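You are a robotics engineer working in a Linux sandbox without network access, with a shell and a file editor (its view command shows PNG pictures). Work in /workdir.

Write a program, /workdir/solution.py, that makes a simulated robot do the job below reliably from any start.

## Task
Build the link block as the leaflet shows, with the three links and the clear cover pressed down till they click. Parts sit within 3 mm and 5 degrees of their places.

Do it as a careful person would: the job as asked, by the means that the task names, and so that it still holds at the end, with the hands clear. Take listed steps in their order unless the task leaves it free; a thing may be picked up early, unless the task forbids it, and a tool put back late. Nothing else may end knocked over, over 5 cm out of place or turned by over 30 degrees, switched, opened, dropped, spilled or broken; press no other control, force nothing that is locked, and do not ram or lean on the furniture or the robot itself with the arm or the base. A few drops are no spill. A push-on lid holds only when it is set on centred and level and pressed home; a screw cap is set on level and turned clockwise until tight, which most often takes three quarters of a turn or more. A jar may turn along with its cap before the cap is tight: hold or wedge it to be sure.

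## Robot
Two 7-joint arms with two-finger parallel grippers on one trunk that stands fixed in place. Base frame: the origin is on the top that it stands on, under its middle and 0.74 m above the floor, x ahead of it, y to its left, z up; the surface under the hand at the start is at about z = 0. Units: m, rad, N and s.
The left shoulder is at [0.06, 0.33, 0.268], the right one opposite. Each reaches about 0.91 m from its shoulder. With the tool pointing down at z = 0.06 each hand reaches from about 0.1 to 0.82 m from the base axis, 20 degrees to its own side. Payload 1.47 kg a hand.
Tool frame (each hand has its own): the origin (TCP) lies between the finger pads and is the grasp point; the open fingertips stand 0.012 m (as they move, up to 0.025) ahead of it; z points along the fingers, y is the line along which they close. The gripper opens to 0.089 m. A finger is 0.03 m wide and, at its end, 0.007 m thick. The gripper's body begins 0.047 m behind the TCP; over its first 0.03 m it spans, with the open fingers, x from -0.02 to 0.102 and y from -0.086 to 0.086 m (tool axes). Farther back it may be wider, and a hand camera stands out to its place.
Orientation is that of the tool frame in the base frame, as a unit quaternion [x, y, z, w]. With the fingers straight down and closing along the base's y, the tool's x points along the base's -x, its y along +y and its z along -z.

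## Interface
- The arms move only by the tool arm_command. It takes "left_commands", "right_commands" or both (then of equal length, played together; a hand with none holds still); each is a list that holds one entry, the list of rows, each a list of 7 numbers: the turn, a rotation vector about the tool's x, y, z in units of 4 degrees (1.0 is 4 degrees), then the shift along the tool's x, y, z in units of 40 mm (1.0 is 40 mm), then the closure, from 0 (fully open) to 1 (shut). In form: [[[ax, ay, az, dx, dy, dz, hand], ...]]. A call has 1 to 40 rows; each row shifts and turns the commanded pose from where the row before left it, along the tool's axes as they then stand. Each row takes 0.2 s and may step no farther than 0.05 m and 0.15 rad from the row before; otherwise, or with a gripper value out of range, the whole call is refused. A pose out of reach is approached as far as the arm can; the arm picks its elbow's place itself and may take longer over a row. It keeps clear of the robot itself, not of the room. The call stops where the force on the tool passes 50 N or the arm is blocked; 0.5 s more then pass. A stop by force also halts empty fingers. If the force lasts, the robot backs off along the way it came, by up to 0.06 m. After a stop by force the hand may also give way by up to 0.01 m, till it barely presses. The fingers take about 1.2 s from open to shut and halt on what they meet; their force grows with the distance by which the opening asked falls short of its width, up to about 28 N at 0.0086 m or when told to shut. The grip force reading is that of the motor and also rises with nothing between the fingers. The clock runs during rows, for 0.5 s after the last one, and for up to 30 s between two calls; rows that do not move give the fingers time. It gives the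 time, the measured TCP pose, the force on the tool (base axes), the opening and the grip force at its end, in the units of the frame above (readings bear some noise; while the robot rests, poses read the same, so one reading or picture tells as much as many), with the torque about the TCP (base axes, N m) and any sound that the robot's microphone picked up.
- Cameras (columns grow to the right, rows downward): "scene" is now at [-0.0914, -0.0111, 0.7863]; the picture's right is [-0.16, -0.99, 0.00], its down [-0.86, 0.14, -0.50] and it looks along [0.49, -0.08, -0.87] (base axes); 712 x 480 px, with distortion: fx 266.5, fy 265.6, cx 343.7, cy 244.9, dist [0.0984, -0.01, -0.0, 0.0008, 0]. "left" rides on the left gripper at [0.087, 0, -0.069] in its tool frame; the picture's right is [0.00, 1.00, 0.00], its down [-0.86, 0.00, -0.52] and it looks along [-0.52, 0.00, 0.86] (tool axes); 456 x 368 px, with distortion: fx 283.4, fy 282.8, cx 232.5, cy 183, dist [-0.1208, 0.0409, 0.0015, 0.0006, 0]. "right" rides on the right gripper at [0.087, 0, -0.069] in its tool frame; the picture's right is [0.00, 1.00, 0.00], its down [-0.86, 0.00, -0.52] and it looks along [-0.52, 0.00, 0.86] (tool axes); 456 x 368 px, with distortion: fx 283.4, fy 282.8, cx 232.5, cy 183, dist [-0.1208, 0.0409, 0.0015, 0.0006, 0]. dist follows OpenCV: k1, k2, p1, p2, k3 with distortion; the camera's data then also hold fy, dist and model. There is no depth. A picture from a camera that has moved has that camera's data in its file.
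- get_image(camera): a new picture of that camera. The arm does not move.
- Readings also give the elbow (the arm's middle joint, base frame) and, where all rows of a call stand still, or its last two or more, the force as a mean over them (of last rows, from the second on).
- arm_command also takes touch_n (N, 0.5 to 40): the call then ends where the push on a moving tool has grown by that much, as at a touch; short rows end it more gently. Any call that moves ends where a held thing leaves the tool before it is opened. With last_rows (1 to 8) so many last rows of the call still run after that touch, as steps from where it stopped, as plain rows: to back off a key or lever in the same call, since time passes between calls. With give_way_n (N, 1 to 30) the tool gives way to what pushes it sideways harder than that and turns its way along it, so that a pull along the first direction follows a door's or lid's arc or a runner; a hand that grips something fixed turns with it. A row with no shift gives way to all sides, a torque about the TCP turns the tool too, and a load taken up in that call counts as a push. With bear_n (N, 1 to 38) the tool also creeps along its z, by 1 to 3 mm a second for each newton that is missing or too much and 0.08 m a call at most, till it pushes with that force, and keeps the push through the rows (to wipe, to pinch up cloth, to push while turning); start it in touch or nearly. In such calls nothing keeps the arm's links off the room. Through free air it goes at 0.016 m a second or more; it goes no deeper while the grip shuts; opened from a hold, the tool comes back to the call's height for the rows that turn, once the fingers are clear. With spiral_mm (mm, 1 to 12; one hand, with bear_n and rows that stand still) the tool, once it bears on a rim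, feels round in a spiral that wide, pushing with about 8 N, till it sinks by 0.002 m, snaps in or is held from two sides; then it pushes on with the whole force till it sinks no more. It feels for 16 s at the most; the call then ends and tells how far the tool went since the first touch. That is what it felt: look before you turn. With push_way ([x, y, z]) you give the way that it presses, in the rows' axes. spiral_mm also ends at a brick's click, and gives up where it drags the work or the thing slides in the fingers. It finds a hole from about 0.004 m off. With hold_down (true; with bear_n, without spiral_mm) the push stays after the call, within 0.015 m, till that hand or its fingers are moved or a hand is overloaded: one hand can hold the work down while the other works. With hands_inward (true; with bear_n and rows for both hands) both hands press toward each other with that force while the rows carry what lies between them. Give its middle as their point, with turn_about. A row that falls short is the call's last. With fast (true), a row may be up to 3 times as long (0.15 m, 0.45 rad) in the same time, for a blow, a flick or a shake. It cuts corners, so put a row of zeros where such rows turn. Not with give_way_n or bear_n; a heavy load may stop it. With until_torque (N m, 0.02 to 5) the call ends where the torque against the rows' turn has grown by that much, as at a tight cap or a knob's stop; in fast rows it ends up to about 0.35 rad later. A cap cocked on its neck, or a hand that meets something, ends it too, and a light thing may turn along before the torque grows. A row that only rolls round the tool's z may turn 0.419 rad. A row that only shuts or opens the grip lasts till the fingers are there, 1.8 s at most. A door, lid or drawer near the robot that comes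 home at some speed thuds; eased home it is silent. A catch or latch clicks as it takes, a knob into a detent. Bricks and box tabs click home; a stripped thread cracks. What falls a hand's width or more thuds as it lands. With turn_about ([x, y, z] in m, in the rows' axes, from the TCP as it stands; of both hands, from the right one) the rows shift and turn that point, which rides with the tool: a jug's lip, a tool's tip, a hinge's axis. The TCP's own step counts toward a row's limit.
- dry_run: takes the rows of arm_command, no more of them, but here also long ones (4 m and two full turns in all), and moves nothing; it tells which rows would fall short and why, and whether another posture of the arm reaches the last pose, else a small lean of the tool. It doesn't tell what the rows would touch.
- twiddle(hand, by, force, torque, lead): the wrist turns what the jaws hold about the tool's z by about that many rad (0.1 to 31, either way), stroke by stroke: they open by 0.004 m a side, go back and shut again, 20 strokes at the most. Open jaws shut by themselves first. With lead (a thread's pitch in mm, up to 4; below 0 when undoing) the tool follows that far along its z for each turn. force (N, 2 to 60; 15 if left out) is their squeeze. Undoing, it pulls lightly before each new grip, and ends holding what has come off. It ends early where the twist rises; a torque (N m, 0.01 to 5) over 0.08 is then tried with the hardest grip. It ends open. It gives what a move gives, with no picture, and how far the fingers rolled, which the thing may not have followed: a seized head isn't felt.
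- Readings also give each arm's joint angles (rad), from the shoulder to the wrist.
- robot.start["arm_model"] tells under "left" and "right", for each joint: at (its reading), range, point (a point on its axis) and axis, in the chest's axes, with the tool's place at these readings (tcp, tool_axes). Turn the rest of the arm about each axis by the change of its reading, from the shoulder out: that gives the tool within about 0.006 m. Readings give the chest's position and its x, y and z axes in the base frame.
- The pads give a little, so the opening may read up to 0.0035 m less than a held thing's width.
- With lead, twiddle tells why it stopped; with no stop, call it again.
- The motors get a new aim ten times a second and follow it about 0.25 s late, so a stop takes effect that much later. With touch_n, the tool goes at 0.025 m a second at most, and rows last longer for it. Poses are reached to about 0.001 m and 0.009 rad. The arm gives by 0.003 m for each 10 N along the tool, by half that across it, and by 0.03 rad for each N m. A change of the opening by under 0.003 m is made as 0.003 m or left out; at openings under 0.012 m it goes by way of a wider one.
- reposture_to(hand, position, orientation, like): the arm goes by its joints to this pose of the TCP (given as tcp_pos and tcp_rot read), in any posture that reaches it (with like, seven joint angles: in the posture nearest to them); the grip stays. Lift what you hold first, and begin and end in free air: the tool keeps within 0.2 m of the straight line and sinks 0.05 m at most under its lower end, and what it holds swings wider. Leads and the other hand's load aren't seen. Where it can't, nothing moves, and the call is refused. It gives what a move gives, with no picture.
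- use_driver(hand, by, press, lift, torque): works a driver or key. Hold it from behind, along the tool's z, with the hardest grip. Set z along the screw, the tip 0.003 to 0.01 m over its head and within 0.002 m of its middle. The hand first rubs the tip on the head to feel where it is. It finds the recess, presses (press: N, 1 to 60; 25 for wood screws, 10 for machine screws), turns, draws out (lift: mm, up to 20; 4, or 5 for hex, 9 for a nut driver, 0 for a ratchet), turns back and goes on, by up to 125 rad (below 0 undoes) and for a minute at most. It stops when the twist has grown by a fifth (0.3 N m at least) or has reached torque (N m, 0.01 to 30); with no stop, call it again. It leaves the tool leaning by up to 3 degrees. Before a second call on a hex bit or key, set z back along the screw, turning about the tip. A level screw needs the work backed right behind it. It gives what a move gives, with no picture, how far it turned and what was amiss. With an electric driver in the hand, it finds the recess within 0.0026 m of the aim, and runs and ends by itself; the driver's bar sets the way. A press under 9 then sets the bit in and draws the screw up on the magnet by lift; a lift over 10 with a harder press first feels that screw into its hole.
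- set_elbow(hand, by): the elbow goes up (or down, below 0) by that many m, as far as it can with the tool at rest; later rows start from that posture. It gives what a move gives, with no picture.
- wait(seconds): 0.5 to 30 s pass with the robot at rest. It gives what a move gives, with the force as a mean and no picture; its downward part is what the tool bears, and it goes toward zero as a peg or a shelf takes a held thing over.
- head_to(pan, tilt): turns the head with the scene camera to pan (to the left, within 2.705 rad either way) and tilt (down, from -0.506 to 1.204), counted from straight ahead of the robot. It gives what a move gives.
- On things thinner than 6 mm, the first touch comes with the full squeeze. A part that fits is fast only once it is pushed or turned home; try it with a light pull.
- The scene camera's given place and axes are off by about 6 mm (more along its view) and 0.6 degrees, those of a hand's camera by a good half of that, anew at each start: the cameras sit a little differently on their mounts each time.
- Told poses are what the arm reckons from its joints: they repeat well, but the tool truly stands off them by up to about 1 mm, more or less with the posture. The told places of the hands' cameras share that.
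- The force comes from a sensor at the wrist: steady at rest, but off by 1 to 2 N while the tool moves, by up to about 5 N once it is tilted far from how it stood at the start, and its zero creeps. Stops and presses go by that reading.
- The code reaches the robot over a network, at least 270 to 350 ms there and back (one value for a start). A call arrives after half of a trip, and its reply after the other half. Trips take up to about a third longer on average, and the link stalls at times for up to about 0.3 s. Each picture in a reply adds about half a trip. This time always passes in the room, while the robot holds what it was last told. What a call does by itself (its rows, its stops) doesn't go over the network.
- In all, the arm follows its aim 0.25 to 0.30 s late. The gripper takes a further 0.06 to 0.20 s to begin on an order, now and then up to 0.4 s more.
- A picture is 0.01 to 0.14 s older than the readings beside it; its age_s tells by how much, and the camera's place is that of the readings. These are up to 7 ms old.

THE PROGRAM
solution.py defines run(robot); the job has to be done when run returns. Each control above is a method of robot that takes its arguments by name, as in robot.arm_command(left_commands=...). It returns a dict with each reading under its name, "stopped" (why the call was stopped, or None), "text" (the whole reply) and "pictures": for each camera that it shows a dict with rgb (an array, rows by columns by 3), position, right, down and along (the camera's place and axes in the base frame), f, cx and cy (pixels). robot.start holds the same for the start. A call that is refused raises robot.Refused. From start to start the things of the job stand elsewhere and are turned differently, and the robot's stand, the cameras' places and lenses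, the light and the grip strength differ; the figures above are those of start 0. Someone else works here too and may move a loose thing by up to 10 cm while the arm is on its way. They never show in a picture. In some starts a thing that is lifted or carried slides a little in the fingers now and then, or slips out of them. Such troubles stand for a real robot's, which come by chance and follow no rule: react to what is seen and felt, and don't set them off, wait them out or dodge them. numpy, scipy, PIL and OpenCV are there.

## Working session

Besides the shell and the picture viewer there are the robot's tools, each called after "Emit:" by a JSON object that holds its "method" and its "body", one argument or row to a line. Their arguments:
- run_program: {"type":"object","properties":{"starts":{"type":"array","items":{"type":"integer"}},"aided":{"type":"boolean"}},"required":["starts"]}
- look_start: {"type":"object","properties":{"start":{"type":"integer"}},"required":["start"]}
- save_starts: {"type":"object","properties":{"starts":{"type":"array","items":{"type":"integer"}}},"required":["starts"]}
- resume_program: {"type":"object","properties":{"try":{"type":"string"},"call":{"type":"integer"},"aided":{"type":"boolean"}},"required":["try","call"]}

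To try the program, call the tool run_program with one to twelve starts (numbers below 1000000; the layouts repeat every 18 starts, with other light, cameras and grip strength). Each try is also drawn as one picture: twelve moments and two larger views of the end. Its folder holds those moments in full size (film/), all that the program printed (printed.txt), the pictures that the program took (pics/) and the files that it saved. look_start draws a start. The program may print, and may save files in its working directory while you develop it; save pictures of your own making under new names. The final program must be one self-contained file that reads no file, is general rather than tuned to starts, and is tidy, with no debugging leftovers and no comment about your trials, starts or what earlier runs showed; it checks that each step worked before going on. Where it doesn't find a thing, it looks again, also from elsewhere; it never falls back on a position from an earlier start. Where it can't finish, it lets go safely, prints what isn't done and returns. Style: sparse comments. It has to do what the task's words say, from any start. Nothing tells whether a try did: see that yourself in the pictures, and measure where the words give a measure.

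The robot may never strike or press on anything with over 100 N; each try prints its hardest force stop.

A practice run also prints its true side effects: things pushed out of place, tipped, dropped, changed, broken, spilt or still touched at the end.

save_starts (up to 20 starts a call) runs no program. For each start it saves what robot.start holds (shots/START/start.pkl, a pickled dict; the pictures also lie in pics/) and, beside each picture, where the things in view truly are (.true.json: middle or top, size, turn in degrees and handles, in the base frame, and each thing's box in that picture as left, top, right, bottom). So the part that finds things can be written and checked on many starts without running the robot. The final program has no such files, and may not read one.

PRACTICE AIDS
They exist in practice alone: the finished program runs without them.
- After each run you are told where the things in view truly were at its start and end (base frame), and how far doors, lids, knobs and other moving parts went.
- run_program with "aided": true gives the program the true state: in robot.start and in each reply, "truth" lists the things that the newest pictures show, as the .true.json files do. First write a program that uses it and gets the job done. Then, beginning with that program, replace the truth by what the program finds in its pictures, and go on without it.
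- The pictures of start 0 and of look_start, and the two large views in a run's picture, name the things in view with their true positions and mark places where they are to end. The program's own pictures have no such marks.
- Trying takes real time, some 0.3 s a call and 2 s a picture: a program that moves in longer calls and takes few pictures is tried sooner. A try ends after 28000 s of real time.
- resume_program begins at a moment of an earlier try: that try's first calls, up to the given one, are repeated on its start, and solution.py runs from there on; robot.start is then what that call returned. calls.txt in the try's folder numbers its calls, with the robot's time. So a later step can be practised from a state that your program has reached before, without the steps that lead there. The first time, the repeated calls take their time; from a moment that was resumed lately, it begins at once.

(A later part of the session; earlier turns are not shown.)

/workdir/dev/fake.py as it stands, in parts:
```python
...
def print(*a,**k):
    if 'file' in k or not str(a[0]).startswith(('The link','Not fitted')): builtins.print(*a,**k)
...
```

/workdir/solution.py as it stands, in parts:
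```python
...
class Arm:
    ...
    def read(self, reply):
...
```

```bash
cd /workdir; sleep 2; sed -n 436,745p solution.py
```

```text
            views[0].arm.camera_fix = views[0].arm.camera_fix @ shift(*steps[-1, :3]) @ spin(steps[-1, 3:])


# ---------------------------------------------------------------- finding things

TABLE = (0.04, -0.66), (0.66, 0.56)


def cloud(xs, ys, zs):
    spans = [span if isinstance(span, tuple) else sorted({-span, span}) for span in (xs, ys, zs)]
    return list(itertools.product(*spans))


# Where each sort of thing has a colour (weights above 0) and where it has not.
TEMPLATES = {
    TERMINAL: [("gold", 0.5, cloud(3, 3, (6, 16, 27))), ("gold", 0.5, cloud(4, 5, (38, 46))),
               ("gold", -0.5, ring(0, 0, 10, 16, 6) + ring(0, 0, 42, 17, 6))],
    LINK: [("red", 0.85, cloud(3.5, (-18, -6, 6, 18), (22, 32))), ("copper", 0.25, cloud(0, (-27, -9, 9, 27), (4, 14))),
           ("red", -0.6, cloud(13, 10, (27,)) + cloud(0, 28, (30,)) + cloud(0, 10, (11, 43)))],
    BARRIER: [("blue", 1.0, cloud(0, (-30, -10, 10, 30), (20, 45, 70))),
              ("blue", -0.5, cloud(8, 20, (72,)) + cloud(0, 41, (30, 66)) + cloud(0, 20, (82,)))],
    BASE: [("brown", 0.6, cloud((-73, -38, -13, 13, 38, 73), (-34, 0, 34), (28,))),
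           ("white", 0.4, cloud(90, (-25, 0, 25), (8,)) + cloud((-60, -20, 20, 60), 47, (8,))),
           ("brown", -0.5, cloud(88, (-25, 0, 25), (28,)) + cloud((-60, -20, 20, 60), 48, (28,)))],
    BOARD: [("dark", 1.0, cloud(124, (-80, -30, 30, 80), (18,)) + cloud((-110, -55, 0, 55, 110), (-94, 0, 94), (18,))),
            ("dark", -0.8, cloud(138, (-80, -30, 30, 80), (12,)) + cloud((-110, -55, 0, 55, 110), 108, (12,)))],
    LEAFLET: [("white", 1.0, cloud((-200, -100, 0, 100, 200), (-94,), (8,)) + cloud((-200, 0, 200), (-80,), (48,))),
              ("white", -0.8, cloud((-200, -100, 0, 100, 200), (-108,), (0,)) + cloud(222, (-90, -80), (32,)))],
    KNOB: [("black", 1.0, ring(0, 0, 93, 9, 8)), ("black", -1.0, ring(0, 0, 93, 22, 12))],
    COVER: [("lengthwise", 0.6, cloud((-72, -48, -24, 0, 24, 48, 72), 43, (0, 84))),
            ("crosswise", 0.4, cloud(83, (-33, -11, 11, 33), (0, 84))),
            ("upward", 0.4, cloud(83, 43, (10, 31, 53, 74)))]}

# The ways in which each can rest: its tilt, how far it is sunk into a board, and the turn after which it looks alike.
RESTS = {
    TERMINAL: [(turn("x", 0), 0, 15), (turn("x", 0), 14, 15), (turn("y", 90), 0, 360), (turn("x", 180), 0, 15)],
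    LINK: [(turn("y", 0), 0, 180), (turn("y", 0), 14, 180), (turn("y", 90), 0, 360), (turn("y", 180), 0, 180)],
    BARRIER: [(turn("y", 0), 14, 180), (turn("y", 0), 0, 180), (turn("y", 90), 0, 180)],
    COVER: ([(turn("x", angle), 0, 180) for angle in (0, 90, 180)] + [(turn("y", 90), 0, 180)]
            + [(turn("x", angle), 0, 360) for angle in (79, 146, 169)]
            + [(turn("y", 164), 0, 360), (turn("y", 10) @ turn("x", 90), 0, 360)])}

SURE = {TERMINAL: 0.9, LINK: 0.85, BARRIER: 1.0, COVER: 1.15, BASE: 0.35, BOARD: 0.45, LEAFLET: 0.35}


class Scan:
    """What all views show on level slices over an area, fine enough for one kind of thing."""

    def __init__(self, kind, views, known, area):
        self.cell = cell = float(np.clip(kind.radius / 14, 0.003, 0.006 if kind is not COVER else 0.0035))
        self.template, self.views = TEMPLATES[kind], views
        self.border = math.ceil((kind.radius + 0.03) / cell) + 1
        spans = [np.arange(low - self.border * cell, high + self.border * cell, cell) for low, high in zip(*area)]
        self.grid = np.stack(np.meshgrid(*spans, indexing="ij"), -1)
        self.places = self.cut(self.grid)
        known = [thing for thing in known if thing.kind is not BOARD]
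        self.sights = functools.cache(lambda colour: [view.sight(known, colour) for view in views])
        self.slices = {}

    def cut(self, image, i=0, j=0):
        return image[self.border + i:image.shape[0] - self.border + i, self.border + j:image.shape[1] - self.border + j]

    def slice(self, colour, level):
        """The mean of a colour over the views; with no colour, the edges' direction as a doubled angle."""
        if (colour, level) not in self.slices:
            points = np.dstack([self.grid, np.full(self.grid.shape[:2], level * self.cell)])
            total, count = 0, 0.3 if colour else 1.0
            for view, sight in zip(self.views, self.sights(colour)):
                pixels = view.project(points)
                seen = (sample(sight, pixels) > 1 - level * self.cell).astype(np.float32)
                if colour:
                    total = total + seen * sample(view.colours[colour], pixels)
                else:
                    seen = cv2.erode(seen, np.ones((3, 3)))
                    image = sample(view.rgb, pixels)
                    slope = cv2.Sobel(image, -1, 0, 1) + 1j * cv2.Sobel(image, -1, 1, 0)
                    total = total - seen * (slope ** 2).sum(2) / ((abs(slope) ** 2).sum(2) + 1200)
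                count = count + seen
            self.slices[colour, level] = total / count
        return self.slices[colour, level]

    def score(self, pose):
        total = np.zeros(self.places.shape[:2], np.float32)
        for colour, weight, points in self.template:
            factor = weight / len(points)
            if colour in DIRECTIONS:
                x, y, z = pose[:3, DIRECTIONS.index(colour)]
                if abs(z) > 0.5:
                    continue
                colour, factor = None, factor * complex(x, -y) ** 2
            cells = np.round(apply(pose, np.array(points) * MM) / self.cell).astype(int)
            total += (factor * sum(self.cut(self.slice(colour, k), i, j) for i, j, k in cells)).real
        return total

    def best(self, poses):
        """The score and the pose of the best among the poses, each tried at every place."""
        scores = np.array([self.score(pose) for pose in poses])
        index, i, j = np.unravel_index(scores.argmax(), scores.shape)
        return scores.max(), shift(*self.places[i, j]) @ poses[index]


DIRECTIONS = "lengthwise", "crosswise", "upward"


def ground_levels(places, known):
    """The heights that a thing may rest on, each with the places where it is found."""
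    levels = {0: np.ones(places.shape[:2], bool)}
    for thing in known:
        if thing.kind in (BOARD, BASE):
            local = abs((places - thing.pose[:2, 3]) @ thing.pose[:2, :2]) - thing.kind.high[:2]
            top = round(thing.kind.high[2] / MM)
            levels[0] &= local.max(-1) > -0.01
            levels[top] = levels.get(top, False) | (local.max(-1) < 0.008)
    return levels


def resting(kind, tilt):
    """The pose in which a thing so tilted stands on the table at the origin."""
    pose = tilt @ shift(*-kind.middle)
    return raised(pose, -apply(pose, kind.corners)[:, 2].min())


def toppled(kind, pose):
    """How a leaning thing lies once it has come down on the table."""
    axis = max(np.vstack([np.eye(3), -np.eye(3)]), key=lambda axis: pose[2, :3] @ axis)
    pose = turned(pose, kind.middle, spin(unit(np.cross(axis, pose[2, :3])) * math.acos(min(1, pose[2, :3] @ axis))))
    return raised(pose, -apply(pose, kind.corners)[:, 2].min())


def guesses(kind, views, known, count, area=TABLE):
    """Rough poses from the template, the best first."""
    scan, found = Scan(kind, views, known, area), []
    for tilt, sunk, span in RESTS.get(kind, [(np.eye(4), 0, 360 if kind is LEAFLET else 180)]):
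        rest = resting(kind, tilt)
        yaws = np.linspace(0, span, math.ceil(math.radians(span) * kind.radius / scan.cell / 1.5), endpoint=False)
        for level, allowed in ground_levels(scan.places, known if kind in RESTS else []).items():
            if sunk and level != 18 or not allowed.any():
                continue
            poses = [flat(0, 0, (level - sunk) * MM, yaw) @ rest for yaw in yaws]
            scores = np.array([scan.score(pose) for pose in poses]) * allowed
            best = scores.max(0)
            peaks = (best == ndimage.maximum_filter(best, int(0.8 * kind.radius / scan.cell))) & (best > 0.05)
            found += [(best[i, j], shift(*scan.places[i, j]) @ poses[scores[:, i, j].argmax()])
                      for i, j in np.argwhere(peaks)]
    found.sort(key=lambda entry: -entry[0])
    return found[:count]


def tumbled(kind, views, known, count, area):
    """Rough poses in any attitude, also on top of other things, the best first."""
    if kind is COVER:
        return perched(views, known, count, area)
    scan, found = Scan(kind, views, known, area), []
    for attitude in Rotation.random(500, random_state=0).as_rotvec():
        rest = resting(kind, spin(attitude))
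        found.append(scan.best([raised(rest, height) for height in np.arange(0, 0.09, 0.006)]))
    return sorted(found, key=lambda entry: -entry[0])[:count]


def perched(views, known, count, area):
    """Rough poses of the cover with its knob up: the knob is found first, then the tilt about it."""
    centred = shift(*-KNOB.middle)
    scan = Scan(KNOB, views, known, (area[0] - 0.025, area[1] + 0.025))
    knob = apply(scan.best([raised(centred, height) for height in np.arange(0.09, 0.17, 0.003)])[1], KNOB.middle)
    scan = Scan(COVER, views, known, (knob[:2] - 0.0035, knob[:2] + 0.005))
    found = [scan.best([raised(spin((x, y, 0)) @ turn("z", yaw) @ centred, knob[2]) for yaw in range(0, 180, 5)])
             for x, y in itertools.product(np.arange(-0.88, 0.9, 0.08), repeat=2) if math.hypot(x, y) < 0.9]
    return sorted(found, key=lambda entry: -entry[0])[:count]


def colour_match(thing, views, others=()):
    """How well the colours at the thing's place fit its template."""
    bodies, total = bodies_near(thing, others), 0.0
    for colour, weight, points in TEMPLATES[thing.kind]:
        points, values = apply(thing.pose, np.array(points) * MM), []
        alike = bodies_near(thing, others, colour)
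        for view in views:
            pixels, eye = view.project(points), view.pose[:3, 3]
            seen = view.inside(pixels) & ~(hidden(eye, points, bodies + view.fingers, MM)
                                           | hidden(eye, 2 * points - eye, alike, MM))
            values += list(sample(view.colours[colour], pixels[None])[0][seen])
        total += weight * sum(values) / (len(values) + 0.1 * len(points))
    return total


def turned(pose, point, rotation):
    return pose @ shift(*point) @ rotation @ shift(*-np.array(point))


def variants(kind, pose):
    """The poses that the template cannot tell from this one."""
    if kind is TERMINAL and abs(pose[2, 2]) > 0.7:
        return [pose @ turn("z", angle) for angle in range(0, 180, 30)]
    if kind is TERMINAL:
        return [turned(pose, kind.middle, turn("x", flip) @ turn("z", angle)) for flip in (0, 180) for angle in (0, 90)]
    if kind is BARRIER and pose[2, 2] < -0.1:
        return [turned(pose, kind.middle, turn("x", 180))]
    if kind is COVER:
        ends = (0, 90, 180, 270) if abs(pose[2, 0]) < 0.7 else (0, 180)
        return [turned(pose, (0, 0, 0.0425), turn("x", angle)) for angle in ends]
    return [pose]


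def quality(thing, views, others=()):
    if thing.kind is COVER:
        return 1.6 * support(thing, views, others) + 0.8 * support(Thing(KNOB, thing.pose), views, others)
    return support(thing, views, others) + colour_match(thing, views, others)


def best_fit(kind, starts, views, spread, others, measure=quality, axes=np.eye(3)):
    """The score and the pose of the best fit from several first poses."""
    fits = []
    for pose in starts:
        thing = Thing(kind, pose)
        refine([thing], views, spread, (7, 4, 2, 1.5), others, axes)
        fits.append((measure(thing, views, others), thing.pose))
    return max(fits, key=lambda fit: fit[0])


def around(pose, step):
    return [shift(x, y) @ pose for x, y in ((0, 0), (step, 0), (-step, 0), (0, step), (0, -step))]


def settle(kind, pose, views, others):
    """The best fit near a rough pose; it leans only where that clearly fits better."""
    fits = []
    for variant in variants(kind, pose):
        thing = Thing(kind, variant)
        refine([thing], views, (6, 6, 6, 4, 4, 6) if kind is COVER else (5, 5, 0, 0, 0, 15), (5, 3, 1.5), others)
        fits.append((quality(thing, views, others), thing))
    score, thing = max(fits, key=lambda fit: fit[0])
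    if len(views) > 2 and kind in RESTS:
        leaning = Thing(kind, thing.pose)
        refine([leaning], views, (4, 4, 4, 8, 8, 8), (4, 3, 1.5), others)
        bonus = quality(leaning, views, others) - (0.0 if kind is COVER else 0.08)
        if bonus > score:
            return bonus, leaning
    return score, thing


def fit_freely(kind, starts, views, others):
    """The best fit in any attitude; the best so far is tried again turned about each of its axes."""
    centre, spread = np.mean(TEMPLATES[KNOB if kind is COVER else kind][0][2], 0) * MM, (5, 5, 5, 12, 12, 12)
    for angles in [(-4, 4)] * 2 if kind is COVER else (range(30, 360, 30), range(-40, 41, 20), (-10, 10)):
        pose = best_fit(kind, starts, views, spread, others)[1]
        starts = [pose] + [turned(pose, centre, turn(axis, angle)) for axis in "xyz" for angle in angles if angle]
    return best_fit(kind, variants(kind, best_fit(kind, starts, views, spread, others)[1]), views, spread, others)


def overlap(first, second):
    """Whether two things would take up the same room."""
    def core(thing):
        return apply(thing.pose, thing.kind.middle + 0.5 * (thing.kind.corners - thing.kind.middle))
    return any((core(a) @ block[:, :3].T + block[:, 3]).max(1).min() < 0
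               for a, b in ((first, second), (second, first)) for block in b.blocks)


def apart(things, known):
    """Those of the things that overlap neither an earlier one nor a known one of their kind."""
    kept = []
    for thing in things:
        if not any(other.kind is thing.kind and overlap(thing, other) for other in [*kept, *known]):
            kept.append(thing)
    return kept


def find(kind, views, known, count, hints=()):
    """The parts of a kind that show clearly, the surest first, and the places that may hold further ones."""
    rough = [Thing(kind, pose) for _, pose in guesses(kind, views, known, 3 + 5 * count)]
    fits = [settle(kind, pose, views, known) for pose in [*(thing.pose for thing in rough), *hints]]
    clear = apart([thing for score, thing in sorted(fits, key=lambda fit: -fit[0]) if score > SURE[kind]], known)
    return clear, apart(rough, [*clear, *known])


def identify(part, views, known):
    """The score and the pose of what close views show at the part's place, however it lies."""
    kind, area = part.kind, (part.middle[:2] - 0.035, part.middle[:2] + 0.035)
    starts = [part.pose] + [pose for _, pose in guesses(kind, views, known, 16 if kind is COVER else 5, area)]
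    fits = [settle(kind, pose, views, known) for pose in starts]
    fits.append(settle(kind, max(fits, key=lambda fit: fit[0])[1].pose, views, known))
    fits = [(score, thing.pose) for score, thing in fits]
    score, pose = fit_freely(kind, [pose for _, pose in tumbled(kind, views, known, 10, area)], views, known)
    fits.append((score - 0.1 * (kind is not COVER), pose))
    return max((fit for fit in fits if apart([Thing(kind, fit[1])], known)), key=lambda fit: fit[0], default=(0, None))


def find_large(kind, views, known, count):
    rough = guesses(kind, views, known, 3 * count)
    return apart([Thing(kind, pose) for score, pose in rough if score > SURE[kind]], [])[:count]


def label_contrast(base, views):
    """How much more the base's -y side shows the pale label than its +y side."""
    total = 0.0
    for view, side in itertools.product(views, (-1, 1)):
        eye = view.pose[:3, 3]
        if side * unit(apply(inverse(base.pose), eye) - (0, side * 0.04, 0.017))[1] < 0.25:
            continue
        spots = np.array([-70, -62, -54, 54, 62, 70, *range(-36, 37, 8)])
        points = apply(base.pose, np.array([(x, side * 40, 17) for x in spots]) * MM)
        pixels = view.project(points)
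        seen = view.inside(pixels, 2) & ~hidden(eye, points, view.fingers, MM)
        label, plain = seen & (abs(spots) < 42), seen & (abs(spots) > 42)
        if label.sum() > 4 and plain.sum() > 2:
            light = np.log(sample(view.rgb, pixels[None])[0][:, 1] + 8)
            total -= side * (np.median(light[label]) - np.median(light[plain]) - 0.15)
    return total


# ---------------------------------------------------------------- arms
```

```bash
cd /workdir; cp solution.py tmp/final_041.py; python - <<'EOF'
import ast, re, collections
src = open('solution.py').read()
tree = ast.parse(src)
defs = [n.name for n in ast.walk(tree) if isinstance(n, (ast.FunctionDef, ast.ClassDef))]
defs += [t.id for n in tree.body if isinstance(n, ast.Assign) for t in n.targets if isinstance(t, ast.Name)]
print('unused:', [d for d in defs if len(re.findall(r'\b%s\b' % d, src)) < 2 and not d.startswith('__')])
attrs = collections.Counter((n.attr, type(n.ctx).__name__) for n in ast.walk(tree) if isinstance(n, ast.Attribute))
print('attrs never read:', [a for a, c in attrs if c == 'Store' and (a, 'Load') not in attrs])
import builtins
names = {n.id for n in ast.walk(tree) if isinstance(n, ast.Name) and isinstance(n.ctx, ast.Load)}
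bound = {n.id for n in ast.walk(tree) if isinstance(n, ast.Name) and not isinstance(n.ctx, ast.Load)} | set(defs) | {a.arg for a in ast.walk(tree) if isinstance(a, ast.arg)} | {(a.asname or a.name) for a in ast.walk(tree) if isinstance(a, ast.alias)} | {h.name for h in ast.walk(tree) if isinstance(h, ast.ExceptHandler)}
print('undefined:', names - bound - set(dir(builtins)))
EOF
grep -nE "#" solution.py | grep -v -- "-----"; grep -niE "start [0-9]|trial|earlier run" solution.py
```

```text
unused: []
attrs never read: ['torque']
undefined: set()
285:# The colours against which a part's colour stands out.
449:# Where each sort of thing has a colour (weights above 0) and where it has not.
469:# The ways in which each can rest: its tilt, how far it is sunk into a board, and the turn after which it looks alike.
749:SAG = 0.008  # how far a load may slide down between the fingers
1021:    # Travel
1196:# The leaflet's parts in its order, placed in the base's frame; the label is on the -y side.
1298:    # Getting about
1340:    # Seeing
1536:    # Choosing
1619:    # Handling
```

Emit:
{"method": "run_program", "body": {
  "starts": [4000,4001,4002,4003,4004,4005,4006,4007,4008,4009,4010,4011]
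}}

```text
start 4000: the program ran to its end; ended at 984 s after 392 calls; force stops 0; side effects: none; picture: runs/041_start4000/film.png
truly, at the start (base frame, m): link block base middle [0.369, 0.011, 0.014], turned -66.0 degrees; large fork terminal middle [0.262, 0.375, 0.029], turned 20.0 degrees; large fork terminal middle [0.262, 0.3, 0.029], turned 21.0 degrees; large fork terminal middle [0.443, 0.327, 0.025], turned 14.0 degrees; large fork terminal middle [0.219, 0.272, 0.025], turned -79.0 degrees; large fork terminal middle [0.217, 0.235, 0.025], turned -132.0 degrees; large fork terminal middle [0.34, 0.161, 0.025], turned -109.0 degrees; blue barrier middle [0.322, -0.245, 0.041], turned -94.0 degrees; blue barrier middle [0.316, -0.335, 0.041], turned -94.0 degrees; copper link middle [0.408, 0.457, 0.007], turned -84.0 degrees; copper link middle [0.27, 0.48, 0.007], turned 112.0 degrees; copper link middle [0.386, 0.225, 0.022], turned -90.0 degrees; clear cover middle [0.457, -0.389, 0.062], turned -25.0 degrees; link block leaflet middle [0.596, -0.022, 0.133], turned -91.0 degrees; black parts board middle [0.33, 0.3, 0.009], turned -90.0 degrees; black parts board middle [0.371, -0.295, 0.009], turned -94.0 degrees
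truly, at the end (base frame, m): link block base middle [0.369, 0.011, 0.014], turned -66.0 degrees; large fork terminal middle [0.41, -0.028, 0.037], turned 24.0 degrees; large fork terminal middle [0.328, 0.05, 0.037], turned 24.0 degrees; large fork terminal middle [0.389, 0.02, 0.037], turned 24.0 degrees; large fork terminal middle [0.349, 0.002, 0.037], turned -156.0 degrees; large fork terminal middle [0.369, -0.045, 0.037], turned -157.0 degrees; large fork terminal middle [0.368, 0.068, 0.037], turned -156.0 degrees; blue barrier middle [0.358, 0.036, 0.049], turned -66.0 degrees; blue barrier middle [0.379, -0.013, 0.049], turned -66.0 degrees; copper link middle [0.369, 0.011, 0.066], turned 114.0 degrees; copper link middle [0.389, -0.037, 0.066], turned -66.0 degrees; copper link middle [0.348, 0.059, 0.066], turned -66.0 degrees; clear cover middle [0.369, 0.011, 0.061], turned 114.0 degrees; duster middle [0.321, -0.534, 0.017], its own corners [[0.386, -0.603, 0.001], [0.421, -0.527, 0.009], [0.231, -0.489, 0.001], [0.26, -0.626, 0.001]], 27% lying open; black parts board middle [0.328, 0.3, 0.009], turned -90.0 degrees; black parts board middle [0.371, -0.295, 0.009], turned -94.0 degrees
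link: the left hand did not get where it should: stopped in row 1 (left hand): the held thing left the tool; the commanded pose is now the measured one
cover: the right hand did not get where it should: stopped in row 30 (right hand): the held thing left the tool; the commanded pose is now the measured one
The link block is built.

start 4001: the program ran to its end; ended at 881 s after 384 calls; force stops 0; side effects: none; picture: runs/041_start4001/film.png
truly, at the start (base frame, m): link block base middle [0.282, -0.136, 0.014], turned -80.0 degrees; large fork terminal middle [0.216, 0.162, 0.025], turned -63.0 degrees; large fork terminal middle [0.221, 0.096, 0.025], turned -63.0 degrees; large fork terminal middle [0.262, 0.075, 0.029], turned -84.0 degrees; large fork terminal middle [0.442, 0.16, 0.025], turned 29.0 degrees; large fork terminal middle [0.231, 0.294, 0.025], turned 39.0 degrees; large fork terminal middle [0.346, 0.008, 0.025], turned 74.0 degrees; blue barrier middle [0.294, -0.374, 0.041], turned -90.0 degrees; blue barrier middle [0.293, -0.464, 0.041], turned -90.0 degrees; copper link middle [0.409, 0.305, 0.007], turned 86.0 degrees; copper link middle [0.386, 0.151, 0.022], turned -90.0 degrees; copper link middle [0.386, 0.075, 0.022], turned -90.0 degrees; clear cover middle [0.436, -0.492, 0.062], turned 51.0 degrees; link block leaflet middle [0.589, -0.112, 0.133], turned -95.0 degrees; black parts board middle [0.33, 0.15, 0.009], turned -90.0 degrees; black parts board middle [0.345, -0.42, 0.009], turned -90.0 degrees
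truly, at the end (base frame, m): link block base middle [0.282, -0.136, 0.014], turned -80.0 degrees; large fork terminal middle [0.252, -0.088, 0.037], turned 10.0 degrees; large fork terminal middle [0.269, -0.191, 0.037], turned 10.0 degrees; large fork terminal middle [0.295, -0.081, 0.037], turned -170.0 degrees; large fork terminal middle [0.304, -0.132, 0.037], turned 10.0 degrees; large fork terminal middle [0.26, -0.14, 0.037], turned 9.0 degrees; large fork terminal middle [0.313, -0.184, 0.037], turned 10.0 degrees; blue barrier middle [0.287, -0.162, 0.049], turned -81.0 degrees; blue barrier middle [0.278, -0.109, 0.049], turned -80.0 degrees; copper link middle [0.291, -0.187, 0.066], turned -81.0 degrees; copper link middle [0.273, -0.085, 0.066], turned -80.0 degrees; copper link middle [0.282, -0.136, 0.066], turned -80.0 degrees; clear cover middle [0.282, -0.136, 0.061], turned -80.0 degrees; duster middle [0.321, -0.684, 0.017], its own corners [[0.385, -0.753, 0.001], [0.421, -0.677, 0.009], [0.231, -0.639, 0.001], [0.26, -0.776, 0.001]], 27% lying open; black parts board middle [0.345, -0.419, 0.009], turned -91.0 degrees
terminal: the left hand did not get where it should: stopped in row 1 (left hand): the held thing left the tool; the commanded pose is now the measured one
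The link block is built.

start 4002: the program ran to its end; ended at 2348 s after 765 calls; force stops 0; side effects: none; picture: runs/041_start4002/film.png
truly, at the start (base frame, m): link block base middle [0.236, 0.032, 0.014], turned 28.0 degrees; large fork terminal middle [0.165, 0.361, 0.025], turned 101.0 degrees; large fork terminal middle [0.168, 0.191, 0.025], turned 90.0 degrees; large fork terminal middle [0.271, 0.156, 0.025], turned -15.0 degrees; large fork terminal middle [0.166, 0.269, 0.025], turned 167.0 degrees; blue barrier middle [0.238, -0.257, 0.041], turned -86.0 degrees; blue barrier middle [0.244, -0.346, 0.041], turned -86.0 degrees; copper link middle [0.336, 0.376, 0.022], turned -90.0 degrees; copper link middle [0.336, 0.301, 0.022], turned -90.0 degrees; copper link middle [0.404, 0.213, 0.007], turned 170.0 degrees; clear cover middle [0.385, -0.347, 0.062], turned -156.0 degrees; link block leaflet middle [0.548, -0.006, 0.133], turned -88.0 degrees; black parts board middle [0.28, 0.3, 0.009], turned -90.0 degrees
truly, at the end (base frame, m): link block base middle [0.236, 0.032, 0.014], turned 28.0 degrees; large fork terminal middle [0.247, 0.012, 0.037], turned 118.0 degrees; large fork terminal middle [0.142, 0.367, 0.008], turned 70.0 degrees; large fork terminal middle [0.271, 0.075, 0.037], turned 118.0 degrees; large fork terminal middle [0.226, 0.051, 0.037], turned 118.0 degrees; large fork terminal middle [0.18, 0.027, 0.037], turned -62.0 degrees; large fork terminal middle [0.201, -0.012, 0.037], turned 118.0 degrees; blue barrier middle [0.238, -0.257, 0.041], turned -86.0 degrees; blue barrier middle [0.244, -0.346, 0.041], turned -86.0 degrees; copper link middle [0.335, 0.375, 0.022], turned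 -90.0 degrees; copper link middle [0.335, 0.3, 0.022], turned -90.0 degrees; copper link middle [0.404, 0.213, 0.007], turned 170.0 degrees; clear cover middle [0.385, -0.347, 0.062], turned -156.0 degrees; duster middle [0.271, -0.534, 0.017], its own corners [[0.335, -0.604, 0.001], [0.371, -0.527, 0.009], [0.181, -0.489, 0.001], [0.21, -0.626, 0.001]], 27% lying open; black parts board middle [0.293, -0.299, 0.009], turned -86.0 degrees; black parts board middle [0.279, 0.3, 0.009], turned -90.0 degrees
terminal: the left hand did not get where it should: stopped in row 1 (left hand): the held thing left the tool; the commanded pose is now the measured one
terminal: a finger met something beside the terminal
terminal: the fingers did not close right on the terminal
terminal: no terminal is seen that can be taken
terminal: the fingers did not close right on the terminal
terminal: the fingers did not close right on the terminal
terminal: the left hand did not get where it should: None
terminal: the fingers did not close right on the terminal
terminal: the left hand did not get where it should: None
terminal: the left hand did not get where it should: None
terminal: the left hand did not get where it should: None
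terminal: the left hand did not get where it should: None
terminal: the left hand did not get where it should: None
terminal: the left hand did not get where it should: None
Not fitted: terminal, link, link, link, barrier, barrier, cover

start 4003: the program ran to its end; ended at 761 s after 315 calls; force stops 0; side effects: none; picture: runs/041_start4003/film.png
truly, at the start (base frame, m): link block base middle [0.35, -0.004, 0.014], turned 20.0 degrees; large fork terminal middle [0.219, 0.174, 0.025], turned 137.0 degrees; large fork terminal middle [0.262, 0.25, 0.029], turned 21.0 degrees; large fork terminal middle [0.238, 0.108, 0.025], turned 178.0 degrees; large fork terminal middle [0.375, 0.108, 0.025], turned -48.0 degrees; large fork terminal middle [0.424, 0.389, 0.025], turned -57.0 degrees; large fork terminal middle [0.316, 0.175, 0.029], turned -132.0 degrees; blue barrier middle [0.286, -0.297, 0.041], turned -91.0 degrees; blue barrier middle [0.285, -0.387, 0.041], turned -91.0 degrees; copper link middle [0.386, 0.325, 0.022], turned -90.0 degrees; copper link middle [0.461, 0.147, 0.007], turned -5.0 degrees; copper link middle [0.206, 0.236, 0.007], turned 11.0 degrees; clear cover middle [0.405, -0.223, 0.062], turned -108.0 degrees; link block leaflet middle [0.619, -0.088, 0.133], turned -89.0 degrees; black parts board middle [0.33, 0.25, 0.009], turned -90.0 degrees; black parts board middle [0.337, -0.344, 0.009], turned -91.0 degrees
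truly, at the end (base frame, m): link block base middle [0.35, -0.004, 0.014], turned 20.0 degrees; large fork terminal middle [0.358, -0.025, 0.037], turned 110.0 degrees; large fork terminal middle [0.407, -0.007, 0.037], turned -71.0 degrees; large fork terminal middle [0.294, -0.001, 0.037], turned -70.0 degrees; large fork terminal middle [0.309, -0.042, 0.037], turned -70.0 degrees; large fork terminal middle [0.392, 0.034, 0.037], turned -70.0 degrees; large fork terminal middle [0.343, 0.017, 0.037], turned -70.0 degrees; blue barrier middle [0.375, 0.005, 0.049], turned -160.0 degrees; blue barrier middle [0.326, -0.012, 0.049], turned -160.0 degrees; copper link middle [0.301, -0.022, 0.066], turned -160.0 degrees; copper link middle [0.35, -0.004, 0.066], turned -160.0 degrees; copper link middle [0.399, 0.014, 0.066], turned 20.0 degrees; clear cover middle [0.35, -0.004, 0.061], turned -160.0 degrees; duster middle [0.321, -0.584, 0.017], its own corners [[0.385, -0.654, 0.001], [0.421, -0.577, 0.009], [0.23, -0.539, 0.001], [0.259, -0.676, 0.001]], 27% lying open; black parts board middle [0.337, -0.344, 0.009], turned -91.0 degrees; black parts board middle [0.329, 0.251, 0.009], turned -90.0 degrees
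The link block is built.

start 4004: the program ran to its end; ended at 991 s after 417 calls; force stops 0; side effects: none; picture: runs/041_start4004/film.png
truly, at the start (base frame, m): link block base middle [0.298, -0.149, 0.014], turned -32.0 degrees; large fork terminal middle [0.262, 0.225, 0.029], turned 20.0 degrees; large fork terminal middle [0.262, 0.15, 0.029], turned 21.0 degrees; large fork terminal middle [0.372, 0.009, 0.025], turned -34.0 degrees; large fork terminal middle [0.316, 0.225, 0.029], turned -167.0 degrees; large fork terminal middle [0.44, 0.008, 0.025], turned -86.0 degrees; large fork terminal middle [0.441, 0.206, 0.025], turned 57.0 degrees; blue barrier middle [0.318, -0.359, 0.041], turned -93.0 degrees; blue barrier middle [0.313, -0.449, 0.041], turned -93.0 degrees; copper link middle [0.37, 0.337, 0.007], turned -116.0 degrees; copper link middle [0.462, 0.134, 0.007], turned -1.0 degrees; copper link middle [0.386, 0.075, 0.022], turned -90.0 degrees; clear cover middle [0.463, -0.472, 0.062], turned -80.0 degrees; black parts board middle [0.33, 0.15, 0.009], turned -90.0 degrees; link block leaflet middle [0.607, -0.09, 0.133], turned -95.0 degrees; black parts board middle [0.367, -0.408, 0.009], turned -93.0 degrees
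truly, at the end (base frame, m): link block base middle [0.298, -0.149, 0.014], turned -33.0 degrees; large fork terminal middle [0.287, -0.167, 0.037], turned 57.0 degrees; large fork terminal middle [0.243, -0.139, 0.037], turned 58.0 degrees; large fork terminal middle [0.31, -0.13, 0.037], turned -123.0 degrees; large fork terminal middle [0.33, -0.195, 0.037], turned -123.0 degrees; large fork terminal middle [0.354, -0.158, 0.037], turned -122.0 degrees; large fork terminal middle [0.266, -0.102, 0.037], turned 58.0 degrees; blue barrier middle [0.321, -0.162, 0.049], turned -32.0 degrees; blue barrier middle [0.277, -0.134, 0.049], turned -33.0 degrees; copper link middle [0.342, -0.177, 0.066], turned 147.0 degrees; copper link middle [0.298, -0.149, 0.066], turned -33.0 degrees; copper link middle [0.255, -0.121, 0.066], turned -32.0 degrees; clear cover middle [0.298, -0.149, 0.061], turned 147.0 degrees; duster middle [0.321, -0.684, 0.017], its own corners [[0.385, -0.753, 0.001], [0.421, -0.677, 0.009], [0.231, -0.639, 0.001], [0.26, -0.776, 0.001]], 27% lying open; black parts board middle [0.367, -0.408, 0.009], turned -93.0 degrees
terminal: the left hand did not get where it should: stopped in row 1 (left hand): the held thing left the tool; the commanded pose is now the measured one
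link: the left hand did not get where it should: stopped in row 20 (left hand): the held thing left the tool; the commanded pose is now the measured one
The link block is built.

start 4005: the program ran to its end; ended at 792 s after 355 calls; force stops 0; side effects: none; picture: runs/041_start4005/film.png
truly, at the start (base frame, m): link block base middle [0.351, -0.029, 0.014], turned 133.0 degrees; large fork terminal middle [0.262, 0.325, 0.029], turned 20.0 degrees; large fork terminal middle [0.262, 0.25, 0.029], turned 21.0 degrees; large fork terminal middle [0.193, 0.423, 0.025], turned 30.0 degrees; large fork terminal middle [0.219, 0.355, 0.025], turned 146.0 degrees; large fork terminal middle [0.444, 0.285, 0.025], turned 147.0 degrees; large fork terminal middle [0.316, 0.175, 0.029], turned -132.0 degrees; blue barrier middle [0.278, -0.268, 0.041], turned -86.0 degrees; blue barrier middle [0.285, -0.358, 0.041], turned -86.0 degrees; copper link middle [0.386, 0.326, 0.022], turned -90.0 degrees; copper link middle [0.386, 0.251, 0.022], turned -90.0 degrees; copper link middle [0.273, 0.43, 0.018], turned -77.0 degrees; clear cover middle [0.332, -0.428, 0.062], turned 3.0 degrees; link block leaflet middle [0.622, -0.122, 0.133], turned -92.0 degrees; black parts board middle [0.33, 0.25, 0.009], turned -90.0 degrees; black parts board middle [0.333, -0.31, 0.009], turned -86.0 degrees
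truly, at the end (base frame, m): link block base middle [0.351, -0.03, 0.014], turned 133.0 degrees; large fork terminal middle [0.402, -0.052, 0.037], turned 43.0 degrees; large fork terminal middle [0.299, -0.007, 0.037], turned 43.0 degrees; large fork terminal middle [0.367, -0.015, 0.037], turned 43.0 degrees; large fork terminal middle [0.332, 0.023, 0.037], turned -137.0 degrees; large fork terminal middle [0.335, -0.045, 0.037], turned -137.0 degrees; large fork terminal middle [0.37, -0.083, 0.037], turned -137.0 degrees; blue barrier middle [0.369, -0.048, 0.049], turned -47.0 degrees; blue barrier middle [0.334, -0.01, 0.049], turned -47.0 degrees; copper link middle [0.386, -0.068, 0.066], turned -47.0 degrees; copper link middle [0.351, -0.03, 0.066], turned -47.0 degrees; copper link middle [0.315, 0.008, 0.066], turned 133.0 degrees; clear cover middle [0.351, -0.03, 0.061], turned -47.0 degrees; duster middle [0.321, -0.584, 0.017], its own corners [[0.385, -0.653, 0.001], [0.421, -0.577, 0.009], [0.231, -0.539, 0.001], [0.26, -0.676, 0.001]], 27% lying open; black parts board middle [0.333, -0.31, 0.009], turned -86.0 degrees; black parts board middle [0.328, 0.25, 0.009], turned -90.0 degrees
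cover: the fingers did not close right on the cover
The link block is built.

start 4006: the program ran to its end; ended at 970 s after 403 calls; force stops 0; side effects: none; picture: runs/041_start4006/film.png
truly, at the start (base frame, m): link block base middle [0.347, 0.018, 0.014], turned -49.0 degrees; large fork terminal middle [0.235, 0.442, 0.025], turned 155.0 degrees; large fork terminal middle [0.437, 0.159, 0.025], turned 2.0 degrees; large fork terminal middle [0.218, 0.263, 0.025], turned 36.0 degrees; large fork terminal middle [0.219, 0.373, 0.025], turned 168.0 degrees; large fork terminal middle [0.316, 0.3, 0.029], turned 109.0 degrees; large fork terminal middle [0.316, 0.225, 0.029], turned -132.0 degrees; blue barrier middle [0.315, -0.213, 0.041], turned -101.0 degrees; blue barrier middle [0.298, -0.302, 0.041], turned -101.0 degrees; copper link middle [0.418, 0.452, 0.007], turned 88.0 degrees; copper link middle [0.254, 0.166, 0.018], turned -95.0 degrees; copper link middle [0.386, 0.225, 0.022], turned -90.0 degrees; clear cover middle [0.442, -0.314, 0.062], turned 143.0 degrees; link block leaflet middle [0.612, 0.024, 0.133], turned -87.0 degrees; black parts board middle [0.33, 0.3, 0.009], turned -90.0 degrees; black parts board middle [0.357, -0.268, 0.009], turned -101.0 degrees
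truly, at the end (base frame, m): link block base middle [0.347, 0.018, 0.014], turned -49.0 degrees; large fork terminal middle [0.296, 0.043, 0.037], turned -139.0 degrees; large fork terminal middle [0.363, 0.033, 0.037], turned 41.0 degrees; large fork terminal middle [0.364, -0.035, 0.037], turned 41.0 degrees; large fork terminal middle [0.33, 0.004, 0.037], turned -139.0 degrees; large fork terminal middle [0.398, -0.006, 0.037], turned 41.0 degrees; large fork terminal middle [0.329, 0.072, 0.037], turned -139.0 degrees; blue barrier middle [0.33, 0.038, 0.049], turned 131.0 degrees; blue barrier middle [0.364, -0.001, 0.049], turned 131.0 degrees; copper link middle [0.381, -0.021, 0.066], turned -49.0 degrees; copper link middle [0.347, 0.018, 0.066], turned -49.0 degrees; copper link middle [0.313, 0.058, 0.066], turned -49.0 degrees; clear cover middle [0.347, 0.018, 0.061], turned -49.0 degrees; duster middle [0.321, -0.533, 0.016], its own corners [[0.385, -0.603, 0.001], [0.421, -0.527, 0.009], [0.233, -0.489, 0.001], [0.26, -0.626, 0.001]], 28% lying open; black parts board middle [0.328, 0.3, 0.009], turned -90.0 degrees; black parts board middle [0.357, -0.268, 0.009], turned -101.0 degrees
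truly, parts that move: door lever turns from 0 (shut) to 40 (open) degrees: -0 at the start, -0 to -0 on the way, -0 at the end
link: the fingers did not close right on the link
cover: the right hand did not get where it should: stopped in row 1 (right hand): the held thing left the tool; the commanded pose is now the measured one
The link block is built.

start 4007: the program ran to its end; ended at 652 s after 294 calls; force stops 0; side effects: none; picture: runs/041_start4007/film.png
truly, at the start (base frame, m): link block base middle [0.188, -0.029, 0.014], turned 16.0 degrees; large fork terminal middle [0.238, 0.105, 0.025], turned -79.0 degrees; large fork terminal middle [0.162, 0.175, 0.029], turned -84.0 degrees; large fork terminal middle [0.216, 0.325, 0.029], turned -167.0 degrees; large fork terminal middle [0.216, 0.25, 0.029], turned 109.0 degrees; blue barrier middle [0.189, -0.25, 0.041], turned -87.0 degrees; blue barrier middle [0.194, -0.34, 0.041], turned -87.0 degrees; copper link middle [0.286, 0.326, 0.022], turned -90.0 degrees; copper link middle [0.388, 0.287, 0.007], turned 1.0 degrees; copper link middle [0.286, 0.176, 0.022], turned -90.0 degrees; clear cover middle [0.333, -0.347, 0.062], turned -158.0 degrees; black parts board middle [0.23, 0.25, 0.009], turned -90.0 degrees; link block leaflet middle [0.492, 0.015, 0.133], turned -94.0 degrees; black parts board middle [0.244, -0.294, 0.009], turned -87.0 degrees
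truly, at the end (base frame, m): link block base middle [0.188, -0.029, 0.014], turned 16.0 degrees; large fork terminal middle [0.132, -0.022, 0.037], turned -74.0 degrees; large fork terminal middle [0.232, 0.007, 0.037], turned -74.0 degrees; large fork terminal middle [0.145, -0.065, 0.037], turned 106.0 degrees; large fork terminal middle [0.182, -0.008, 0.037], turned -73.0 degrees; blue barrier middle [0.163, -0.037, 0.049], turned 16.0 degrees; blue barrier middle [0.213, -0.022, 0.049], turned 16.0 degrees; copper link middle [0.188, -0.029, 0.066], turned -163.0 degrees; copper link middle [0.238, -0.014, 0.066], turned 16.0 degrees; copper link middle [0.138, -0.043, 0.066], turned -164.0 degrees; clear cover middle [0.188, -0.029, 0.061], turned -164.0 degrees; duster middle [0.221, -0.584, 0.017], its own corners [[0.285, -0.654, 0.001], [0.321, -0.577, 0.009], [0.13, -0.539, 0.001], [0.159, -0.676, 0.001]], 27% lying open; black parts board middle [0.244, -0.294, 0.009], turned -87.0 degrees; door lever middle [0.672, 0.761, 0.281], turned to -0.0 degrees (shut 0.0, open 40.0); black parts board middle [0.229, 0.252, 0.009], turned -90.0 degrees
truly, parts that move: door lever turns from 0 (shut) to 40 (open) degrees: -0 at the start, -0 to -0 on the way, -0 at the end
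The link block is built.

start 4008: the program ran to its end; ended at 604 s after 277 calls; force stops 0; side effects: none; picture: runs/041_start4008/film.png
truly, at the start (base frame, m): link block base middle [0.321, -0.111, 0.014], turned 54.0 degrees; large fork terminal middle [0.212, 0.275, 0.029], turned 20.0 degrees; large fork terminal middle [0.166, 0.234, 0.025], turned -90.0 degrees; large fork terminal middle [0.172, 0.194, 0.025], turned 78.0 degrees; large fork terminal middle [0.266, 0.275, 0.029], turned -167.0 degrees; large fork terminal middle [0.317, 0.341, 0.025], turned -43.0 degrees; large fork terminal middle [0.389, 0.216, 0.025], turned -175.0 degrees; blue barrier middle [0.255, -0.328, 0.041], turned -97.0 degrees; blue barrier middle [0.245, -0.418, 0.041], turned -97.0 degrees; copper link middle [0.336, 0.275, 0.022], turned -90.0 degrees; copper link middle [0.336, 0.201, 0.022], turned -90.0 degrees; copper link middle [0.336, 0.126, 0.022], turned -90.0 degrees; clear cover middle [0.355, -0.387, 0.071], turned -97.0 degrees; link block leaflet middle [0.538, -0.142, 0.133], turned -90.0 degrees; black parts board middle [0.28, 0.2, 0.009], turned -90.0 degrees; black parts board middle [0.302, -0.38, 0.009], turned -97.0 degrees
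truly, at the end (base frame, m): link block base middle [0.321, -0.111, 0.014], turned 54.0 degrees; large fork terminal middle [0.308, -0.166, 0.037], turned 144.0 degrees; large fork terminal middle [0.369, -0.082, 0.037], turned -37.0 degrees; large fork terminal middle [0.338, -0.124, 0.037], turned -36.0 degrees; large fork terminal middle [0.334, -0.056, 0.037], turned 144.0 degrees; large fork terminal middle [0.303, -0.099, 0.037], turned -36.0 degrees; large fork terminal middle [0.272, -0.141, 0.037], turned 144.0 degrees; blue barrier middle [0.306, -0.133, 0.049], turned -126.0 degrees; blue barrier middle [0.336, -0.091, 0.049], turned -126.0 degrees; copper link middle [0.29, -0.153, 0.066], turned -126.0 degrees; copper link middle [0.321, -0.111, 0.066], turned -126.0 degrees; copper link middle [0.351, -0.069, 0.066], turned -126.0 degrees; clear cover middle [0.321, -0.111, 0.061], turned -126.0 degrees; duster middle [0.271, -0.634, 0.017], its own corners [[0.335, -0.704, 0.001], [0.371, -0.627, 0.009], [0.181, -0.589, 0.001], [0.21, -0.726, 0.001]], 27% lying open; black parts board middle [0.301, -0.38, 0.009], turned -97.0 degrees
The link block is built.

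start 4009: the program ran to its end; ended at 1085 s after 436 calls; force stops 0; side effects: none; picture: runs/041_start4009/film.png
truly, at the start (base frame, m): link block base middle [0.273, -0.194, 0.014], turned -156.0 degrees; large fork terminal middle [0.169, -0.004, 0.025], turned 64.0 degrees; large fork terminal middle [0.212, 0.1, 0.029], turned 21.0 degrees; large fork terminal middle [0.226, -0.044, 0.025], turned 72.0 degrees; large fork terminal middle [0.392, 0.151, 0.025], turned -11.0 degrees; large fork terminal middle [0.392, 0.113, 0.025], turned 94.0 degrees; large fork terminal middle [0.389, -0.02, 0.025], turned 63.0 degrees; blue barrier middle [0.258, -0.417, 0.041], turned -91.0 degrees; blue barrier middle [0.258, -0.507, 0.041], turned -91.0 degrees; copper link middle [0.336, 0.176, 0.022], turned -90.0 degrees; copper link middle [0.336, 0.1, 0.022], turned -90.0 degrees; copper link middle [0.384, 0.25, 0.007], turned 86.0 degrees; clear cover middle [0.384, -0.533, 0.062], turned 111.0 degrees; link block leaflet middle [0.549, -0.195, 0.133], turned -94.0 degrees; black parts board middle [0.31, -0.463, 0.009], turned -91.0 degrees; black parts board middle [0.28, 0.1, 0.009], turned -90.0 degrees
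truly, at the end (base frame, m): link block base middle [0.273, -0.194, 0.014], turned -156.0 degrees; large fork terminal middle [0.282, -0.214, 0.037], turned -66.0 degrees; large fork terminal middle [0.235, -0.236, 0.037], turned 114.0 degrees; large fork terminal middle [0.329, -0.193, 0.037], turned 114.0 degrees; large fork terminal middle [0.217, -0.195, 0.037], turned -66.0 degrees; large fork terminal middle [0.264, -0.174, 0.037], turned 115.0 degrees; large fork terminal middle [0.312, -0.153, 0.037], turned 114.0 degrees; blue barrier middle [0.25, -0.204, 0.049], turned 24.0 degrees; blue barrier middle [0.297, -0.184, 0.049], turned -156.0 degrees; copper link middle [0.32, -0.173, 0.066], turned -156.0 degrees; copper link middle [0.273, -0.194, 0.066], turned 25.0 degrees; copper link middle [0.226, -0.215, 0.066], turned 24.0 degrees; clear cover middle [0.273, -0.194, 0.061], turned 24.0 degrees; black parts board middle [0.309, -0.463, 0.009], turned -91.0 degrees; duster middle [0.272, -0.733, 0.016], its own corners [[0.335, -0.804, 0.001], [0.371, -0.727, 0.009], [0.184, -0.688, 0.001], [0.21, -0.826, 0.001]], 28% lying open; door lever middle [0.722, 0.612, 0.281], turned to -0.0 degrees (shut 0.0, open 40.0)
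truly, parts that move: door lever turns from 0 (shut) to 40 (open) degrees: -0 at the start, -0 to -0 on the way, -0 at the end
terminal: the left hand did not get where it should: stopped in row 7 (left hand): the held thing left the tool; the commanded pose is now the measured one
barrier: the barrier has left the fingers
The link block is built.

start 4010: the program ran to its end; ended at 783 s after 342 calls; force stops 0; side effects: none; picture: runs/041_start4010/film.png
truly, at the start (base frame, m): link block base middle [0.306, -0.051, 0.014], turned -167.0 degrees; large fork terminal middle [0.262, 0.275, 0.029], turned 20.0 degrees; large fork terminal middle [0.442, 0.34, 0.025], turned -60.0 degrees; large fork terminal middle [0.219, 0.123, 0.025], turned -102.0 degrees; large fork terminal middle [0.22, 0.166, 0.025], turned -145.0 degrees; large fork terminal middle [0.341, 0.059, 0.025], turned 41.0 degrees; large fork terminal middle [0.443, 0.106, 0.025], turned 177.0 degrees; blue barrier middle [0.311, -0.35, 0.041], turned -93.0 degrees; blue barrier middle [0.307, -0.44, 0.041], turned -93.0 degrees; copper link middle [0.186, 0.384, 0.007], turned -115.0 degrees; copper link middle [0.455, 0.227, 0.007], turned 6.0 degrees; copper link middle [0.386, 0.126, 0.022], turned -90.0 degrees; clear cover middle [0.412, -0.362, 0.062], turned -78.0 degrees; link block leaflet middle [0.57, -0.027, 0.133], turned -90.0 degrees; black parts board middle [0.33, 0.2, 0.009], turned -90.0 degrees; black parts board middle [0.361, -0.399, 0.009], turned -93.0 degrees
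truly, at the end (base frame, m): link block base middle [0.306, -0.051, 0.014], turned -167.0 degrees; large fork terminal middle [0.25, -0.041, 0.037], turned -77.0 degrees; large fork terminal middle [0.26, -0.084, 0.037], turned -77.0 degrees; blue barrier middle [0.281, -0.057, 0.049], turned -167.0 degrees; blue barrier middle [0.331, -0.045, 0.049], turned -167.0 degrees; copper link middle [0.255, -0.063, 0.066], turned 13.0 degrees; copper link middle [0.306, -0.051, 0.066], turned -167.0 degrees; copper link middle [0.356, -0.039, 0.066], turned -167.0 degrees; clear cover middle [0.306, -0.051, 0.061], turned -167.0 degrees; duster middle [0.321, -0.634, 0.017], its own corners [[0.385, -0.704, 0.001], [0.421, -0.627, 0.009], [0.23, -0.589, 0.001], [0.259, -0.726, 0.001]], 27% lying open; black parts board middle [0.36, -0.398, 0.009], turned -93.0 degrees
The link block is built.

start 4011: the program ran to its end; ended at 685 s after 319 calls; force stops 0; side effects: none; picture: runs/041_start4011/film.png
truly, at the start (base frame, m): link block base middle [0.352, -0.089, 0.014], turned -69.0 degrees; large fork terminal middle [0.366, 0.341, 0.025], turned -68.0 degrees; large fork terminal middle [0.444, 0.161, 0.025], turned -74.0 degrees; large fork terminal middle [0.215, 0.1, 0.025], turned 44.0 degrees; large fork terminal middle [0.217, 0.06, 0.025], turned -135.0 degrees; large fork terminal middle [0.216, 0.149, 0.025], turned -106.0 degrees; large fork terminal middle [0.426, 0.057, 0.025], turned 166.0 degrees; blue barrier middle [0.306, -0.329, 0.041], turned -97.0 degrees; blue barrier middle [0.295, -0.418, 0.041], turned -97.0 degrees; copper link middle [0.386, 0.276, 0.022], turned -90.0 degrees; copper link middle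 [0.452, 0.298, 0.007], turned -9.0 degrees; copper link middle [0.303, 0.045, 0.007], turned 107.0 degrees; clear cover middle [0.469, -0.415, 0.059], turned 5.0 degrees; link block leaflet middle [0.585, -0.043, 0.133], turned -91.0 degrees; black parts board middle [0.33, 0.2, 0.009], turned -90.0 degrees; black parts board middle [0.352, -0.381, 0.009], turned -97.0 degrees
truly, at the end (base frame, m): link block base middle [0.352, -0.089, 0.014], turned -69.0 degrees; large fork terminal middle [0.354, -0.033, 0.037], turned 21.0 degrees; large fork terminal middle [0.372, -0.082, 0.037], turned -159.0 degrees; large fork terminal middle [0.331, -0.097, 0.037], turned 21.0 degrees; large fork terminal middle [0.313, -0.048, 0.037], turned -159.0 degrees; large fork terminal middle [0.349, -0.146, 0.037], turned -159.0 degrees; large fork terminal middle [0.39, -0.13, 0.037], turned -159.0 degrees; blue barrier middle [0.361, -0.114, 0.049], turned -69.0 degrees; blue barrier middle [0.343, -0.065, 0.049], turned -70.0 degrees; copper link middle [0.333, -0.041, 0.066], turned -69.0 degrees; copper link middle [0.352, -0.089, 0.066], turned 110.0 degrees; copper link middle [0.37, -0.138, 0.066], turned 111.0 degrees; clear cover middle [0.352, -0.089, 0.061], turned -69.0 degrees; duster middle [0.321, -0.634, 0.017], its own corners [[0.385, -0.703, 0.001], [0.421, -0.627, 0.009], [0.231, -0.589, 0.001], [0.26, -0.726, 0.001]], 27% lying open; black parts board middle [0.352, -0.381, 0.009], turned -97.0 degrees
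The link block is built.
```

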